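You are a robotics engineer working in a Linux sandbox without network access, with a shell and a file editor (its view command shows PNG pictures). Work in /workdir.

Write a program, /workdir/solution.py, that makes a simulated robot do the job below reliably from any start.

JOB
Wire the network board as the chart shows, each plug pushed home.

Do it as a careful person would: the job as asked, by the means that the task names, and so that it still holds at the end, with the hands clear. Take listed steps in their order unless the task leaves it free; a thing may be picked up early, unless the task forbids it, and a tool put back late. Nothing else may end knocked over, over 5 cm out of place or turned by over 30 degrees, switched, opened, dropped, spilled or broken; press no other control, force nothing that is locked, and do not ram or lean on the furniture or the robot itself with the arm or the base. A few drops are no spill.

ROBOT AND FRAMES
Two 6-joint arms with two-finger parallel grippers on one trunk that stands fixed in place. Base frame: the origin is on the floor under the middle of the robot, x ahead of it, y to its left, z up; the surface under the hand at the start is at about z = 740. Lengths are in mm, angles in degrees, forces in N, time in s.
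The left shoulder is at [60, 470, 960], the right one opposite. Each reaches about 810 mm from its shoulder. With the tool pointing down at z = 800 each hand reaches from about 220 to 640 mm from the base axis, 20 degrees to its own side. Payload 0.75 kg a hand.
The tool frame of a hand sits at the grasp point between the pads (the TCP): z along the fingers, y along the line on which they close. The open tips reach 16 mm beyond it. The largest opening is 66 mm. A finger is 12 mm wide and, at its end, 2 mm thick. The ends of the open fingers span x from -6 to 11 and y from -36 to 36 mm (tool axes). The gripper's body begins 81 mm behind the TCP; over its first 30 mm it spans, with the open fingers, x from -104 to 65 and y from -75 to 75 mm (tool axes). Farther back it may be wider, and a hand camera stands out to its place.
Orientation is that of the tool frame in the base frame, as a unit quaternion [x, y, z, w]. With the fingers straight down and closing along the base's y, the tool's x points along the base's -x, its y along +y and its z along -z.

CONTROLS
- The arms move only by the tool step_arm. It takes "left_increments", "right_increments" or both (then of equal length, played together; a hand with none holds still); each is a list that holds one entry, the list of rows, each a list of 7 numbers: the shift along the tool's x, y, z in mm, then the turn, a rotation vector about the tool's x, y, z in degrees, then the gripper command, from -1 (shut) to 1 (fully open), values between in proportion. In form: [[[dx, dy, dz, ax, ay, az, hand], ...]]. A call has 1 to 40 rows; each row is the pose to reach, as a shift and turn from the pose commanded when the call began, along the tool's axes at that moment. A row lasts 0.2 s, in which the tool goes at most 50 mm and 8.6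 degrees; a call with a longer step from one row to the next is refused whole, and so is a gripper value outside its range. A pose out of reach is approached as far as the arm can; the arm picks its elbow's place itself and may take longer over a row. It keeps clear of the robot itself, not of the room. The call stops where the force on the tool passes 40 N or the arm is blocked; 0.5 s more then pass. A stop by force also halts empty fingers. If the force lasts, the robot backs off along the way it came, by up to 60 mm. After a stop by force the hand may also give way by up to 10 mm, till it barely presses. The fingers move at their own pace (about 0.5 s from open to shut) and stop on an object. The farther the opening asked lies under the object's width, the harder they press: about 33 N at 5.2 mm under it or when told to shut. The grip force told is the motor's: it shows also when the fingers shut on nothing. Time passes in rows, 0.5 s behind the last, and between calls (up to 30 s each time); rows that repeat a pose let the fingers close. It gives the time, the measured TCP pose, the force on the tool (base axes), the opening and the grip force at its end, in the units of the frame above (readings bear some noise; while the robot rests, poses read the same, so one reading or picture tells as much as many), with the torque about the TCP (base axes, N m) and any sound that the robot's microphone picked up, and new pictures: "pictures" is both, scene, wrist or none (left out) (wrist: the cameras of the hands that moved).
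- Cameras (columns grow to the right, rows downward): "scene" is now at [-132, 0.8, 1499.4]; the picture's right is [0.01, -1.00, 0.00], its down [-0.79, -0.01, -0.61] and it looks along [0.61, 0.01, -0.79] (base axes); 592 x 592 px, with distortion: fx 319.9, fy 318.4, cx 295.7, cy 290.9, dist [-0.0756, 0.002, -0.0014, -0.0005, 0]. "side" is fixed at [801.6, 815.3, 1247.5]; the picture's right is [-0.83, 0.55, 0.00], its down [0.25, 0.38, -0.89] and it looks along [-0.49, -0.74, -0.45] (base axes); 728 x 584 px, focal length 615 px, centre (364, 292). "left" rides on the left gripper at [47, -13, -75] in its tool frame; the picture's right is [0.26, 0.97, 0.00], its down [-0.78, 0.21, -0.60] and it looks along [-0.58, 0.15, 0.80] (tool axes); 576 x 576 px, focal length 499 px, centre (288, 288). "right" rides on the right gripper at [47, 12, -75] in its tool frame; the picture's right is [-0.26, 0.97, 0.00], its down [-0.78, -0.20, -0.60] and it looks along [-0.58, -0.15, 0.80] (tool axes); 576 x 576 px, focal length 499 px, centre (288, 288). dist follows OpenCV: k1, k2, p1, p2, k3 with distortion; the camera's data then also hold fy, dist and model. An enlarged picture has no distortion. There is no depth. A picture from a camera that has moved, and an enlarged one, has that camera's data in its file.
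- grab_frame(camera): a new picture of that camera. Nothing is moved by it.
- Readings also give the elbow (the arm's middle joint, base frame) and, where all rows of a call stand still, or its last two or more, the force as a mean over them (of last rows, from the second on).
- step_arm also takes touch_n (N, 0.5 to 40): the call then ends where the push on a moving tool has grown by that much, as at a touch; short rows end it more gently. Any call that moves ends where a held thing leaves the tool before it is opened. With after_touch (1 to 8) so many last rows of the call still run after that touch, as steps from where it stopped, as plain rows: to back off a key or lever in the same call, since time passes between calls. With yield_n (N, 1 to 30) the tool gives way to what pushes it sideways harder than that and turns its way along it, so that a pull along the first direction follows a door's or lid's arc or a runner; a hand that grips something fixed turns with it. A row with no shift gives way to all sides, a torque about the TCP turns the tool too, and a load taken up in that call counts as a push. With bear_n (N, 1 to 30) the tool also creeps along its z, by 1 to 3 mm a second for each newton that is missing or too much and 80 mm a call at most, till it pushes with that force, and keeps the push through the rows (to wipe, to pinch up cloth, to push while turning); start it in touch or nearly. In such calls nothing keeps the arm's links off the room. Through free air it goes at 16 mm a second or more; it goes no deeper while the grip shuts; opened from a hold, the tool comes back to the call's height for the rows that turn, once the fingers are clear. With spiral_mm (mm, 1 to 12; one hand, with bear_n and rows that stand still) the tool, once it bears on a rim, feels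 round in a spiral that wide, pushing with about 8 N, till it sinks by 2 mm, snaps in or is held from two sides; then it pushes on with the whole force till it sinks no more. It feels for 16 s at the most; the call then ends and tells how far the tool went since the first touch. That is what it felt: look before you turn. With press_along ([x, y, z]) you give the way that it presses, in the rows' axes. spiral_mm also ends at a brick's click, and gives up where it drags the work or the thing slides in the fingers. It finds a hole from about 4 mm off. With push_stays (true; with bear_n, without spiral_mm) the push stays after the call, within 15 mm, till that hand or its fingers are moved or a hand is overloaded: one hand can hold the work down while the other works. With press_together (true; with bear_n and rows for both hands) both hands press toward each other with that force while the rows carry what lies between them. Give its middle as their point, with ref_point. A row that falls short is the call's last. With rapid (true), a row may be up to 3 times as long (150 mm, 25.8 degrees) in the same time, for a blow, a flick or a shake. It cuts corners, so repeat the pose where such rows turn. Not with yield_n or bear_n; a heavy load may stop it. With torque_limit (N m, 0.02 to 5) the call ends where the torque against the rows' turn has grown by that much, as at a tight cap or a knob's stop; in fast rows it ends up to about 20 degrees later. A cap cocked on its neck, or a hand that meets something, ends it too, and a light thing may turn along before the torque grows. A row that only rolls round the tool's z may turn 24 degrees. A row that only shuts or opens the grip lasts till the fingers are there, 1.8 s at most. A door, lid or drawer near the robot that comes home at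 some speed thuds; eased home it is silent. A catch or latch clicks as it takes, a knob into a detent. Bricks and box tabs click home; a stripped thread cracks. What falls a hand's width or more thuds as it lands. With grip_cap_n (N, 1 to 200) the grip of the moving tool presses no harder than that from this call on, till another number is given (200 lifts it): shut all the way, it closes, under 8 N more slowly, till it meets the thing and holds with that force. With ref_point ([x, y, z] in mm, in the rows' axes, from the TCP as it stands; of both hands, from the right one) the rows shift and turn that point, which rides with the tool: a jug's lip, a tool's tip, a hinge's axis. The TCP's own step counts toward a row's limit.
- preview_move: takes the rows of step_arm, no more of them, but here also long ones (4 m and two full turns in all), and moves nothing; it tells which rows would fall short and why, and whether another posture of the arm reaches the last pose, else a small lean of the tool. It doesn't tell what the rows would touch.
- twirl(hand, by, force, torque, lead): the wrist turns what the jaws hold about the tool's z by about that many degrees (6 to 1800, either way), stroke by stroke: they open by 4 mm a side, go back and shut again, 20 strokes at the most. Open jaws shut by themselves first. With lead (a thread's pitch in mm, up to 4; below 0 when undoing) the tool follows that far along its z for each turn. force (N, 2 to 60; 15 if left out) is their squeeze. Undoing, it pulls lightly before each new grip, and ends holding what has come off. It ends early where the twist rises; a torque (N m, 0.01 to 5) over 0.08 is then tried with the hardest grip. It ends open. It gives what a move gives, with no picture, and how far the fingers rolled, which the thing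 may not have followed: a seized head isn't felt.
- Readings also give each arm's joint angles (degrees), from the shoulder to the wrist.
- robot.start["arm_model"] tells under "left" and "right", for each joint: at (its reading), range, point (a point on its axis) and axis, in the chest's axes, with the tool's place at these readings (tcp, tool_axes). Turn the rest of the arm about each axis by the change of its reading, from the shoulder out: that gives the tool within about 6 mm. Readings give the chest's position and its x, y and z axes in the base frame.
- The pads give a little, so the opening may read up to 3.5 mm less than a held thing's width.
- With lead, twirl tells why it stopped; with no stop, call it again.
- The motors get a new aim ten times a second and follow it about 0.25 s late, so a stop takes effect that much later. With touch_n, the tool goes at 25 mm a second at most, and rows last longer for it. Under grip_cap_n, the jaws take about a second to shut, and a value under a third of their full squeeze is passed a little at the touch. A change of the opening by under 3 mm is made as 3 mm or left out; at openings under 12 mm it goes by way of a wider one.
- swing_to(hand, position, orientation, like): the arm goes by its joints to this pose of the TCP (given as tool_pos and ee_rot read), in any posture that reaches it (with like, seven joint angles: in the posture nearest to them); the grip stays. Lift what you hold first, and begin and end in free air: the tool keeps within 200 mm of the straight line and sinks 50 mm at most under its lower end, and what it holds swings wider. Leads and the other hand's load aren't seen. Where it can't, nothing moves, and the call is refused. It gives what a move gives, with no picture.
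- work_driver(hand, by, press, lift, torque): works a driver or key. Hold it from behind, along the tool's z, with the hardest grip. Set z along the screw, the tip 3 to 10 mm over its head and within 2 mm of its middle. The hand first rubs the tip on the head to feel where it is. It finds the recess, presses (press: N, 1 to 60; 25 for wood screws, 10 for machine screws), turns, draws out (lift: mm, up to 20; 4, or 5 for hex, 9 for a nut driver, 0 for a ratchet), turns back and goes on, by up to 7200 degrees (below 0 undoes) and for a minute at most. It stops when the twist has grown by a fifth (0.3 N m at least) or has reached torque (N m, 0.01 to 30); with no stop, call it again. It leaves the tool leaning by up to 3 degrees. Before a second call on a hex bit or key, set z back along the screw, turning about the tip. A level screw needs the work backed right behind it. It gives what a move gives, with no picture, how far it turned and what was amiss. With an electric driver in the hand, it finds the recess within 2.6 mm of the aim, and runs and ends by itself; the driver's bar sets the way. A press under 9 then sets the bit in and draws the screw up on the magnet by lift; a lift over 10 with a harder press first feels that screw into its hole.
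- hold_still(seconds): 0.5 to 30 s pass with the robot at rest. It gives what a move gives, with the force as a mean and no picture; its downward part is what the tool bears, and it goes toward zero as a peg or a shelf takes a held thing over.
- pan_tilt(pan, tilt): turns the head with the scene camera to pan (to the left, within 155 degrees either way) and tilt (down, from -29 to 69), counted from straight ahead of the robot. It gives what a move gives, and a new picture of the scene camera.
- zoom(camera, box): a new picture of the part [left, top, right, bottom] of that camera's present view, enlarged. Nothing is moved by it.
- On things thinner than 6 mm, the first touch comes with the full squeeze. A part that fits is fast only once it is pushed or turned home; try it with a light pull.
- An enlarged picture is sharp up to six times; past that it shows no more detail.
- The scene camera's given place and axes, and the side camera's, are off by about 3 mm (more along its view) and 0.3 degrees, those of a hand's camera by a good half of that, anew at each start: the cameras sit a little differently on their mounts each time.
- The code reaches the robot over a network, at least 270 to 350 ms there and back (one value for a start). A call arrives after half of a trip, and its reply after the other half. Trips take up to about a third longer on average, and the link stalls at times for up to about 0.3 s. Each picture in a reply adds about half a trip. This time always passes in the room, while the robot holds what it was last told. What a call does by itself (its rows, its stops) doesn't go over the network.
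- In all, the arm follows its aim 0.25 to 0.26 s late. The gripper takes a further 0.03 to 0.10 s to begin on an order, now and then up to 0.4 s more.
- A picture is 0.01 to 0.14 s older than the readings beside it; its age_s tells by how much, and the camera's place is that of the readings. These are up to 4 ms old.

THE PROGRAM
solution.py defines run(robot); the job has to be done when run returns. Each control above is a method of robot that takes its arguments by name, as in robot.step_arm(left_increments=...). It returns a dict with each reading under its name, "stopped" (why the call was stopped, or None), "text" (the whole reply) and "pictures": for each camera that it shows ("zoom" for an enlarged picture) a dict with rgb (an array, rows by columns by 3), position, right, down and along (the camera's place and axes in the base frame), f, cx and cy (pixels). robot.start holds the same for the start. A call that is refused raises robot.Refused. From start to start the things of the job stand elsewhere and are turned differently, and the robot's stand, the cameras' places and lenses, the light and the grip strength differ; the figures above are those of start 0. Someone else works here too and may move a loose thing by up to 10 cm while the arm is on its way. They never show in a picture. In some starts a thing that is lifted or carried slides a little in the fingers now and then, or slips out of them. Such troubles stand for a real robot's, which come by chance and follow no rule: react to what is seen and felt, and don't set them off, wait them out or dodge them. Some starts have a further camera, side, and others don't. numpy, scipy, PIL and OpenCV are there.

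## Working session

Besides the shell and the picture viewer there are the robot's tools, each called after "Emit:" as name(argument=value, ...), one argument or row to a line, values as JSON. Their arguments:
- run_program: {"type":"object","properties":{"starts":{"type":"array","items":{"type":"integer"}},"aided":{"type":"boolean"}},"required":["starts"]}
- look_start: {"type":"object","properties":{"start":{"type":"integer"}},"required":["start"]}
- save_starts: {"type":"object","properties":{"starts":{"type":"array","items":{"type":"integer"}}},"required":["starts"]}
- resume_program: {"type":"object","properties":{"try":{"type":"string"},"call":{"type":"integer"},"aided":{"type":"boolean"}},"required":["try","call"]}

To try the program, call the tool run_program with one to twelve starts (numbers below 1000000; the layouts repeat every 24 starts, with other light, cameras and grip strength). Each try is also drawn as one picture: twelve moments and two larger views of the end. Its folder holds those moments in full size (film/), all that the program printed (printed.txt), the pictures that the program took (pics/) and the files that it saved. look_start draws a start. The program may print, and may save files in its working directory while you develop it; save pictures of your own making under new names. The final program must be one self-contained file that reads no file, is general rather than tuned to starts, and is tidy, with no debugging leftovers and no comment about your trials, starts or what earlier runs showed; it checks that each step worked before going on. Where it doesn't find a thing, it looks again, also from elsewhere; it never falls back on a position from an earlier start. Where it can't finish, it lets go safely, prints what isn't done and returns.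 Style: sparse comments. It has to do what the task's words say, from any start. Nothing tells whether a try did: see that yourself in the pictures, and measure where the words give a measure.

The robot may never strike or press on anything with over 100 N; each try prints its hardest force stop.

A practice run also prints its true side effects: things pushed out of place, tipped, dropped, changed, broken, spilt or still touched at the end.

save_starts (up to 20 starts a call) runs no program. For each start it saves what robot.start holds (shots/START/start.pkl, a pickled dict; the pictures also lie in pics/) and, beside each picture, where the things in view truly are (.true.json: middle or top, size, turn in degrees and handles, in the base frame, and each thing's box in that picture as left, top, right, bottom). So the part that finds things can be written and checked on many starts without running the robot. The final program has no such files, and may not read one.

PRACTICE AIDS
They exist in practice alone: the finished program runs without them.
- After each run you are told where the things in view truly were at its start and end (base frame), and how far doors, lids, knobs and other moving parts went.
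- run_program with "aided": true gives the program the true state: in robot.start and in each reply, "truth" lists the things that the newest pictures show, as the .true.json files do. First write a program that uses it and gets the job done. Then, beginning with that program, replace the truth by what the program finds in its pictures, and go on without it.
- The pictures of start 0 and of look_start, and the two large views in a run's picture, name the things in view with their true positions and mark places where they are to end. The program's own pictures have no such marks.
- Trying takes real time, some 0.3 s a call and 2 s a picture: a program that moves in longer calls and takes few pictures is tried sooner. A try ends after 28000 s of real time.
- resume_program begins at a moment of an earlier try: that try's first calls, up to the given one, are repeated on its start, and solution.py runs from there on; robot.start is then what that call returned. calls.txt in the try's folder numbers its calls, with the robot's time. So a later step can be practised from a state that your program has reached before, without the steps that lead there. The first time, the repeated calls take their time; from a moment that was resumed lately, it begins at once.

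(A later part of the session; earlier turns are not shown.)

View /workdir/tmp/m.png

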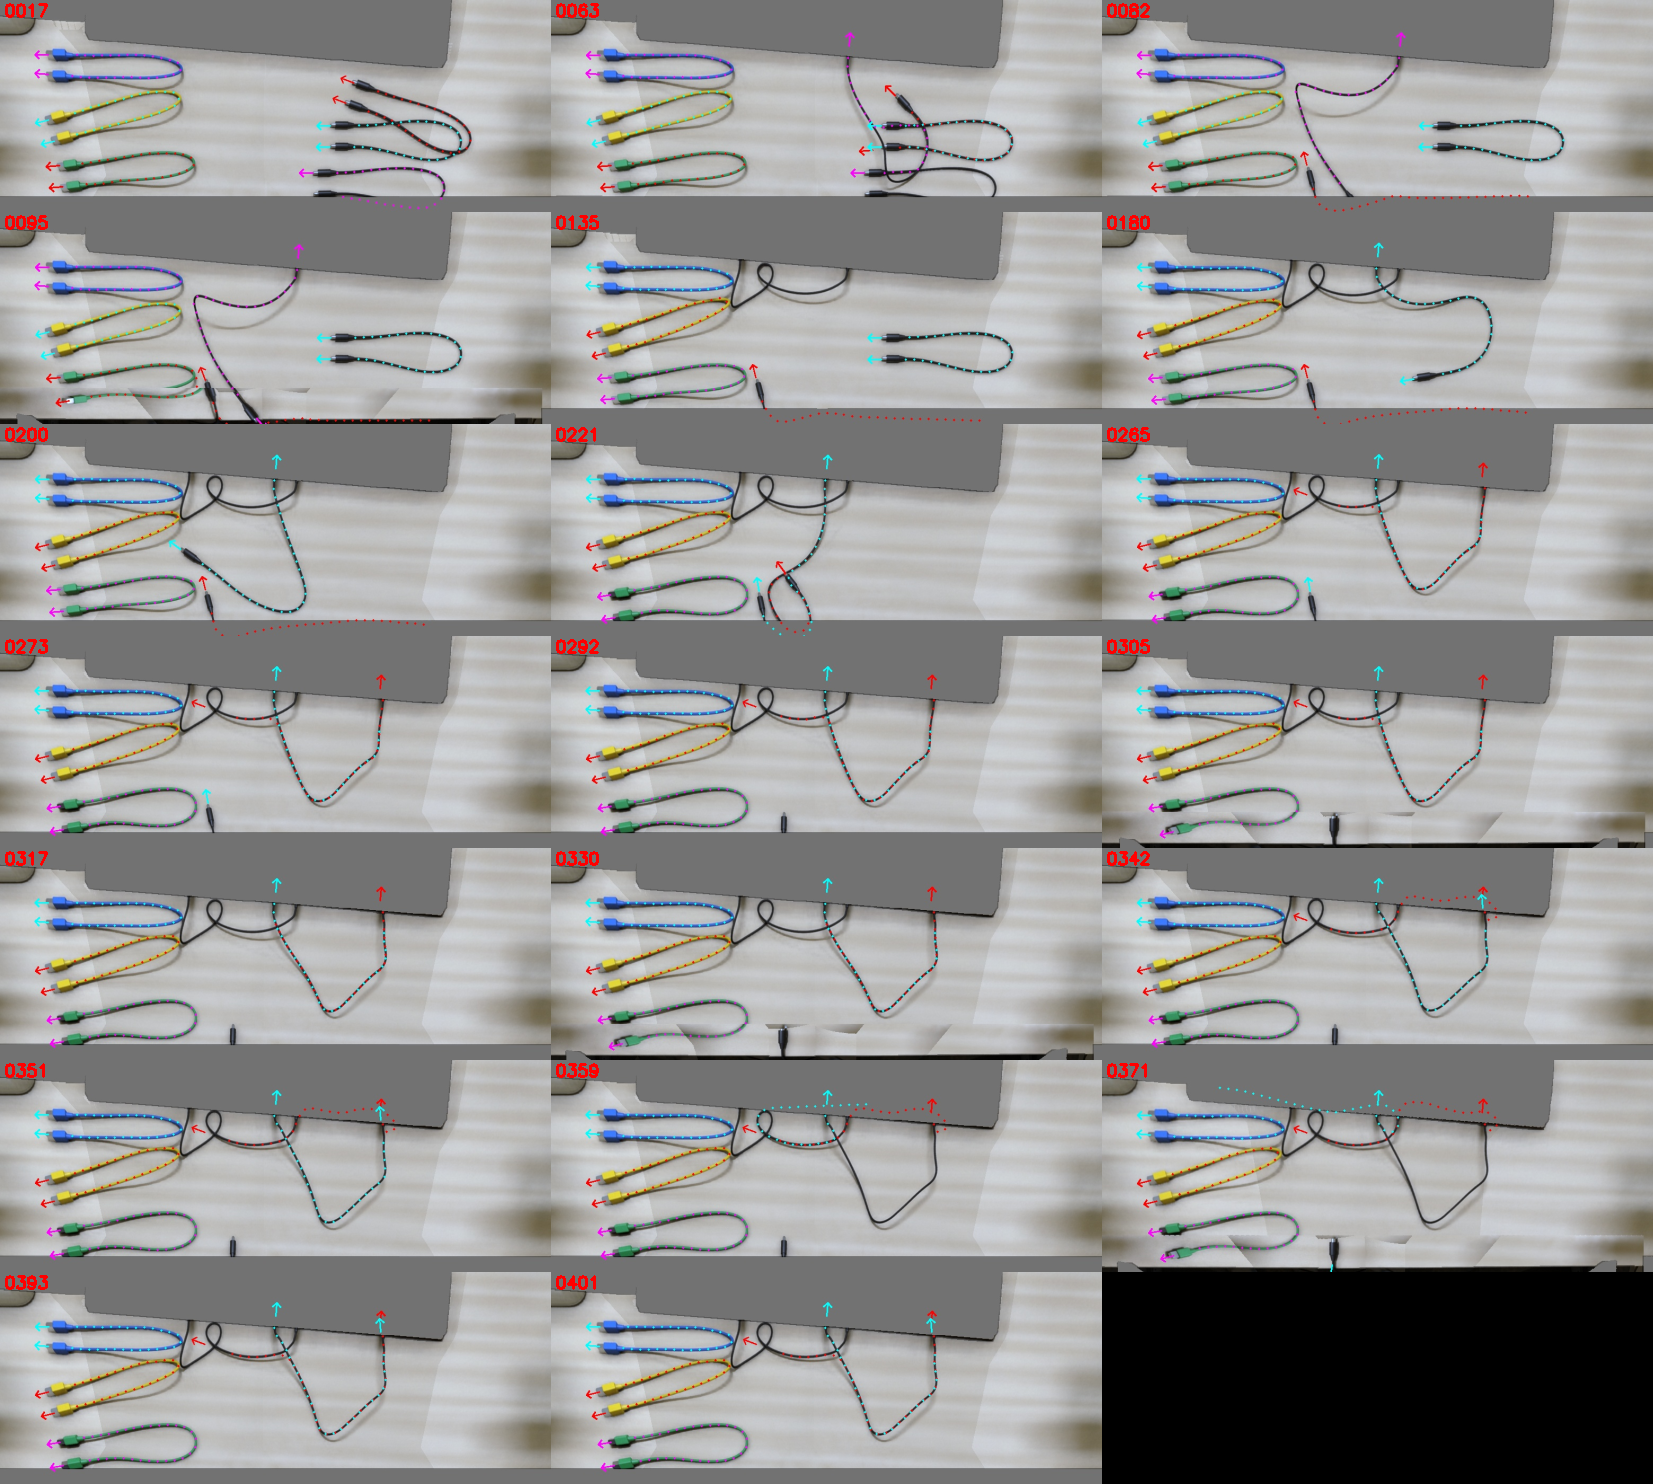

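```bash
cd /workdir
tmp/lg 019_start53 | sed -n '4,400p' | grep -E "=====|push|brace|>>|first|SETBACK|board seen" | cut -c1-150 | head -95
```

```text
[17 65s] ===== plug in 7 -2.94 0 [array([439.0 , -174.5, 745.4, 100.0 , 0.0 , 0.0 ]), 7, 'right', [30, 35, 40, 45, 25], 30, 0, 1]
[27 107s] first sight 0.93
[29 115s] >> stopped in row 8 (left hand): the force on the tool changed by as much as was asked
[29 115s] brace [01 0.43 0.81] [46.74 84.93 75.77] [33.23 48.5 62.44 -0.33 49.56 0.09]
[36 130s] push 4 [-5.9 -1.4 -0.4 0.2 0 -0.3] [-2.0 1.0 -1.] [0.0 0.0 0.] [0.2 -0.2 -1.0 ] [4.0 -1.0 28.]
[37 131s] push 8 [-5.9 -1.4 0 0.2 0.2 -0.4] [-11.0 -4.0 -0.] [0.0 0.0 -0.] [0.1 -0.4 -0.9] [7.0 -1.0 27.]
[38 133s] push 12 [-5.7 -1.4 0 0 0.3 -0.2] [-13.0 0.0 0.] [0 -1.0 -0.] [0.1 -0.4 -0.9] [6.0 1.0 25.]
[39 135s] push 15 [-5.2 -1.2 -0.2 0.3 0.3 -0.3] [-18.0 -3.0 -1.] [0 -1.0 -0.] [0.1 -0.5 -0.9] [7.0 1.0 26.]
[40 137s] push 18 [-3.4 -1.3 -0.3 0.3 0.1 -0.1] [-17.0 1.0 -2.] [0 -2.0 -1.] [0.0 -0.6 -0.6] [4.0 4.0 25.]
[41 139s] push 21 [-2.8 -1.3 -0.1 0.6 0.0 -0.3] [-18.0 0.0 -1.] [0 -2.0 -1.] [0.1 -0.7 -0.7] [15.0 -1.0 26.]
[42 141s] push 24 [-1.8 -1.2 -0.4 0.4 0.0 -0.5] [-24.0 -4.0 0.] [0 -2.0 -1.] [0.0 -0.7 -0.7] [15.0 0.0 27.]
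[43 142s] push 26 [-1.2 -1.1 -0.4 0.4 0.0 -0.6] [-24.0 -6.0 -0.] [0 -3.0 -1.] [0.0 -0.7 -0.7] [15.0 0.0 26.]
[44 144s] push 28 [-0.1 -0.9 -0.4 0.5 -0.1 -0.8] [-18.0 2.0 -1.] [0 -5.0 -2.] [-0.5 -0.9 -0.7] [11.0 3.0 27.]
[45 146s] push 30 [0.3 -0.9 -0.3 0.8 -0.1 -0.9] [-23.0 -4.0 -0.] [0 -5.0 -2.] [-1.3 -0.9 -0.7] [14.0 3.0 28.]
[46 148s] >> heard: snap
[46 148s] push 32 [1.0 -1.1 -0.3 1.0 -0.4 -0.9] [-22.0 -2.0 -1.] [0 -6.0 -2.] [-1.4 -1.0 -0.7] [12.0 4.0 28.]
[60 172s] board seen [524.19 45.69 -1.66] 0.87 [522.63 51.66 -1.53]
[60 172s] ===== look 3 -3 0 None
[65 188s] board seen [524.19 45.68 -1.66] 0.87 [522.63 51.66 -1.53]
[73 230s] ===== drag 3 0 0 ['left', array([521.0 , -8.3, 774.2, -1.5, 0.0 , 0.0 ])]
[75 249s] >> stopped in row 10 (right hand): the force on the tool changed by as much as was asked
[89 275s] board seen [524.19 45.69 -1.67] 0.87 [522.63 51.66 -1.53]
[89 275s] ===== plug in 3 -6.29 0 [array([351.3, 144.3, 745.4, 45.0 , 0.0 , 0.0 ]), 3, 'left', [30, 35, 40, 45, 25], 30, 0, -1]
[98 315s] first sight 0.96
[100 324s] >> stopped in row 6 (right hand): the force on the tool changed by as much as was asked
[100 324s] brace [0.07 0.96 1.45] [42.12 -21.0 73.4 ] [44.78 62.07 42.92 0.08 35.16 -0.1 ]
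[107 338s] push 4 [-6.5 0.5 0.7 -0.4 0.0 0.2] [-4.0 1.0 -0.] [0.0 0.0 0.] [-0.9 -0.5 -0.5] [0 -4.0 27.]
[108 340s] push 8 [-6.4 0.9 0.7 -0.3 0.2 0.2] [-9.0 1.0 -1.] [0.0 0.0 -0.] [-0.9 -0.4 -0.5] [8.0 2.0 26.]
[109 342s] push 12 [-6.2 1.0 0.7 -0.1 0.0 0.3] [-13.0 1.0 -0.] [0.0 1.0 -0.] [-1.1 -0.4 -0.4] [1.0 -7.0 23.]
[110 344s] push 15 [-6.0 1.1 0.8 0.3 0.0 0.0 ] [-12.0 -1.0 -0.] [0.0 1.0 -0.] [-1.0 -0.2 -0.5] [11.0 1.0 27.]
[111 346s] push 18 [-4.2 1.0 1.2 0.0 -0.2 -0.1] [-11.0 -2.0 -3.] [0.0 0.0 -1.] [-1.3 -0.2 -0.5] [6.0 -5.0 25.]
[112 348s] push 21 [-3.7 0.9 1.2 -0.3 -0.1 0 ] [-18.0 1.0 -1.] [0 0 -1.] [-1.4 -0.1 -0.6] [10.0 -3.0 26.]
[113 350s] push 24 [-2.5 1.0 1.4 -0.3 -0.2 -0.3] [-19.0 -2.0 -2.] [0 0 -2.] [-1.4 0.0 -0.6] [16.0 1.0 27.]
[114 352s] push 26 [-1.9 1.1 1.2 -0.5 -0.1 -0.1] [-24.0 3.0 -1.] [0 -1.0 -2.] [-1.7 0.1 -0.6] [7.0 -10.0 27.]
[115 353s] push 28 [-1.4 1.3 1.1 0.0 -0.1 0 ] [-27.0 0 0.] [0 0 -3.] [-1.9 0.6 -0.7] [8.0 -9.0 28.]
[116 355s] push 30 [-0.9 1.4 1.1 -0.2 -0.1 0.0 ] [-30.0 3.0 2.] [0 -1.0 -3.] [-3.4 0.7 -0.8] [12.0 -6.0 28.]
[117 357s] push 32 [-0.5 1.3 0.6 -0.2 -0.2 0.0 ] [-29.0 -1.0 -1.] [0.0 0.0 -2.] [-3.6 0.8 -0.7] [12.0 -6.0 28.]
[118 359s] push 34 [1.9 1.3 0.4 -0.9 -0.4 0.2] [-27.0 -1.0 -4.] [0 0 -2.] [-3.7 0.8 -0.7] [14.0 -4.0 30.]
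[119 361s] >> heard: snap
[119 361s] push 36 [3.5 1.1 0.3 -0.9 -0.4 0.1] [-28.0 0.0 -4.] [0 -1.0 -3.] [-3.7 0.8 -0.7] [15.0 -3.0 30.]
[134 388s] board seen [524.22 45.73 -1.68] 0.85 [522.71 51.77 -1.44]
[134 388s] ===== plug in 6 0.21 0 [array([344.0 , -129.3, 745.4, 95.0 , 0.0 , 0.0 ]), 6, 'right', [30, 35, 40, 45, 25], 30, 0, 1]
[144 433s] first sight 0.94
[146 442s] >> stopped in row 9 (left hand): the force on the tool changed by as much as was asked
[146 442s] brace [-1.58 -1.43 0.78] [46.77 104.97 75.77] [31.76 46.04 67.31 0.01 46.74 0.05]
[156 460s] push 4 [-7.2 0.6 1.7 -0.1 0.2 -0.1] [-6.0 -2.0 1.] [0.0 0.0 0.] [0.3 -0.1 -0.9] [4.0 -1.0 26.]
[157 462s] push 8 [-7.1 0.4 1.5 0 0.3 -0.1] [-12.0 -5.0 0.] [0 -1.0 0.] [0.3 -0.3 -0.9] [6.0 -1.0 27.]
[158 464s] push 12 [-6.9 -0.1 1.4 -0.1 0.2 -0.2] [-11.0 4.0 -1.] [0 -2.0 1.] [0.3 -0.3 -0.9] [6.0 0.0 27.]
[159 465s] push 15 [-6.6 -0.5 1.2 -0.1 0.2 -0.2] [-17.0 -1.0 0.] [0 -1.0 0.] [0.2 -0.4 -0.8] [3.0 4.0 26.]
[160 467s] push 18 [-6.5 -0.5 1.2 0.1 0.2 -0.3] [-20.0 -3.0 -1.] [0 -2.0 0.] [0.2 -0.5 -0.8] [7.0 2.0 27.]
[161 469s] push 21 [-6.4 -0.7 1.0 0.1 0.2 -0.4] [-20.0 -3.0 -1.] [0 -3.0 0.] [0.3 -0.6 -0.9] [15.0 -2.0 27.]
[162 471s] push 24 [-6.3 -0.8 0.8 0.2 0.1 -0.5] [-15.0 3.0 -1.] [0 -4.0 -0.] [0.3 -0.6 -0.8] [13.0 0.0 28.]
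[163 473s] push 26 [-6.0 -0.7 0.6 0.3 0.0 -0.6] [-23.0 -5.0 -0.] [0 -3.0 -1.] [0.2 -0.7 -0.8] [15.0 0.0 27.]
[164 475s] push 28 [-5.9 -0.8 0.5 0.3 0.0 -0.6] [-18.0 1.0 -1.] [0 -5.0 -1.] [-0.8 -0.8 -0.7] [8.0 5.0 27.]
[165 477s] push 30 [-5.7 -0.8 0.2 0.5 -0.3 -0.9] [-18.0 2.0 -1.] [0 -5.0 -1.] [-1.2 -1.0 -0.8] [16.0 1.0 30.]
[166 478s] push 32 [-5.4 -0.7 0.1 0.6 -0.3 -1.0 ] [-18.0 0.0 -2.] [0 -4.0 -1.] [-1.3 -1.0 -0.7] [13.0 3.0 28.]
[167 480s] push 34 [-5.3 -0.7 0.0 0.6 -0.3 -1.0 ] [-18.0 1.0 -2.] [0 -4.0 -2.] [-1.7 -1.1 -0.9] [13.0 4.0 29.]
[168 482s] push 36 [-2.9 -0.9 0.2 1.3 -0.6 -0.9] [-15.0 3.0 -3.] [0 -4.0 -2.] [-2.3 -1.1 -0.9] [10.0 4.0 29.]
[169 484s] push 38 [-2.4 -1.1 0.2 1.2 -0.6 -0.9] [-22.0 -6.0 -0.] [0 -4.0 -3.] [-2.7 -1.2 -1.0 ] [10.0 5.0 29.]
[170 486s] push 40 [-2.1 -1.1 0.2 1.4 -0.5 -1.0 ] [-21.0 -3.0 -0.] [0 -6.0 -3.] [-3.2 -1.5 -0.8] [11.0 5.0 29.]
[174 494s] SETBACK the plug is not seen in the fingers
[189 522s] board seen [523.66 45.3 -1.66] 0.87 [522.95 51.36 -1.48]
[189 522s] ===== plug in 6 -4.72 1 [array([297.0 , -40.3, 745.4, 85.0 , 0.0 , 0.0 ]), 6, 'right', [30, 35, 40, 45, 25], 30, 0, 1]
[198 562s] first sight 0.93
[200 571s] >> stopped in row 11 (left hand): the force on the tool changed by as much as was asked
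[200 571s] brace [-0.18 -1.78 0.43] [46.77 104.98 75.77] [31.73 46.08 67.48 0.19 45.91 -0.37]
[209 587s] push 4 [-7.2 -3.3 -0.9 -0.2 0.0 -0.5] [-3.0 1.0 -0.] [0.0 0.0 0.] [-0.1 0.3 -0.4] [0 2.0 25.]
[210 589s] push 8 [-6.5 -2.0 0.1 0.2 0.0 -0.5] [-10.0 -3.0 -1.] [0.0 0.0 -0.] [-0.2 0.1 -0.3] [3.0 1.0 25.]
[211 591s] push 12 [-6.1 -1.6 0.2 0 0.1 -0.1] [-12.0 2.0 -1.] [0 -1.0 -0.] [-0.1 0 -0.3] [4.0 2.0 25.]
[212 593s] push 15 [-6.0 -1.5 0.3 0 0.1 -0.2] [-17.0 -2.0 -0.] [0 0 -1.] [-0.1 0 -0.4] [7.0 1.0 25.]
[213 595s] push 18 [-5.8 -1.6 0.2 0 0.2 -0.4] [-18.0 -1.0 -1.] [0 -1.0 -1.] [0 -0.1 -0.5] [14.0 -2.0 28.]
[214 597s] push 21 [-5.0 -1.3 -0.2 0.1 0.0 -0.4] [-19.0 -2.0 -0.] [0 -1.0 -1.] [0.1 -0.3 -0.4] [9.0 2.0 28.]
[215 599s] push 24 [-3.3 -0.9 -0.1 0.2 -0.1 -0.4] [-19.0 -2.0 -2.] [0 -2.0 -1.] [0 -0.4 -0.3] [11.0 2.0 27.]
[216 600s] push 26 [-2.7 -0.9 -0.1 0.5 -0.1 -0.7] [-19.0 -1.0 -1.] [0 -3.0 -2.] [0 -0.4 -0.3] [15.0 0 28.]
[217 602s] push 28 [-2.2 -0.9 -0.1 0.7 -0.1 -0.9] [-20.0 -3.0 0.] [0 -4.0 -2.] [-1.3 -0.5 -0.6] [8.0 5.0 27.]
[218 604s] push 30 [-1.9 -0.9 -0.2 0.6 -0.2 -0.9] [-17.0 3.0 -2.] [0 -5.0 -2.] [-1.6 -0.7 -0.6] [10.0 4.0 28.]
[219 606s] push 32 [-1.9 -0.9 -0.3 0.7 -0.3 -0.9] [-20.0 -3.0 1.] [0 -4.0 -3.] [-1.6 -0.9 -0.4] [10.0 5.0 28.]
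[220 608s] push 34 [-1.7 -0.9 -0.3 0.8 -0.3 -1.2] [-24.0 -5.0 0.] [0 -5.0 -2.] [-1.7 -1.0 -0.4] [12.0 5.0 29.]
[221 610s] push 36 [-1.6 -0.9 -0.3 0.8 -0.3 -1.2] [-21.0 -3.0 -0.] [0 -6.0 -2.] [-1.8 -1.0 -0.5] [12.0 5.0 29.]
[222 612s] push 38 [-0.7 -1.0 -0.2 1.3 -0.6 -1.4] [-15.0 4.0 -4.] [0 -6.0 -2.] [-1.8 -1.1 -0.4] [11.0 6.0 31.]
[223 614s] push 40 [0.1 -0.8 -0.4 1.2 -0.6 -1.6] [-22.0 -6.0 -1.] [0 -5.0 -3.] [-1.8 -1.0 -0.4] [13.0 5.0 29.]
[227 621s] first sight 0.1
[227 621s] SETBACK the board is not where it was seen
[232 634s] >> stopped in row 9 (right hand): the force on the tool passed its limit at 40 N 
[232 634s] SETBACK stopped in row 9 (right hand): the force on the tool passed its limit at 40 N 
[240 645s] board seen [359.88 -49.75 -1.99] 0.83 [522.72 50.93 -1.57]
[240 645s] ===== tow 11 2.66 0 [array([275.0 , 414.0 , 747.5, 95.0 , 0.0 , 0.0 ]), 'left', 30, 0, 'right', None]
[259 699s] board seen [359.86 -49.73 -1.99] 0.84 [358.68 -44.73 -1.85]
[259 699s] ===== plug in 10 7.59 0 [array([285.0 , -112.7, 745.4, 105.0 , 0.0 , 0.0 ]), 10, 'right', [30, 35, 40, 45, 25], 30, 0, 1]
[268 743s] first sight 0.89
[270 753s] >> stopped in row 6 (left hand): the force on the tool changed by as much as was asked
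[270 753s] brace [3.12 1.34 2.22] [42.81 -74.47 73.4 ] [59.91 54.26 58.37 -0.63 27.69 -0.25]
[280 769s] push 4 [-8.8 -1.3 -1.0 0 0.2 -0.2] [-3.0 -1.0 -1.] [0.0 0.0 0.] [-0.4 -0.2 -0.6] [2.0 0.0 26.]
[281 771s] push 8 [-7.7 -0.6 0.0 -0.2 -0.1 0.1] [-5.0 0.0 -1.] [0 0 -0.] [-0.5 -0.3 -0.5] [1.0 6.0 26.]
[282 773s] push 12 [-6.6 -1.2 -0.3 0.1 0.2 -0.1] [-9.0 1.0 0.] [0 0 -1.] [-0.6 -0.4 -0.5] [5.0 3.0 25.]
```

```bash
cd /workdir; wc -l src/*.py dev/rec.py; cat build.sh
```

```text
  214 src/a_geom.py
  141 src/b_models.py
  279 src/c_arm.py
  112 src/d_plan.py
  312 src/e_skills.py
  245 src/f_survey.py
  227 src/g_job.py
   47 dev/rec.py
 1577 total
#!/bin/bash
# build.sh [extra dev files]: src + extras + recorder
cd /workdir; cat src/*.py "$@" dev/rec.py > solution.py; python -c "import solution"
```

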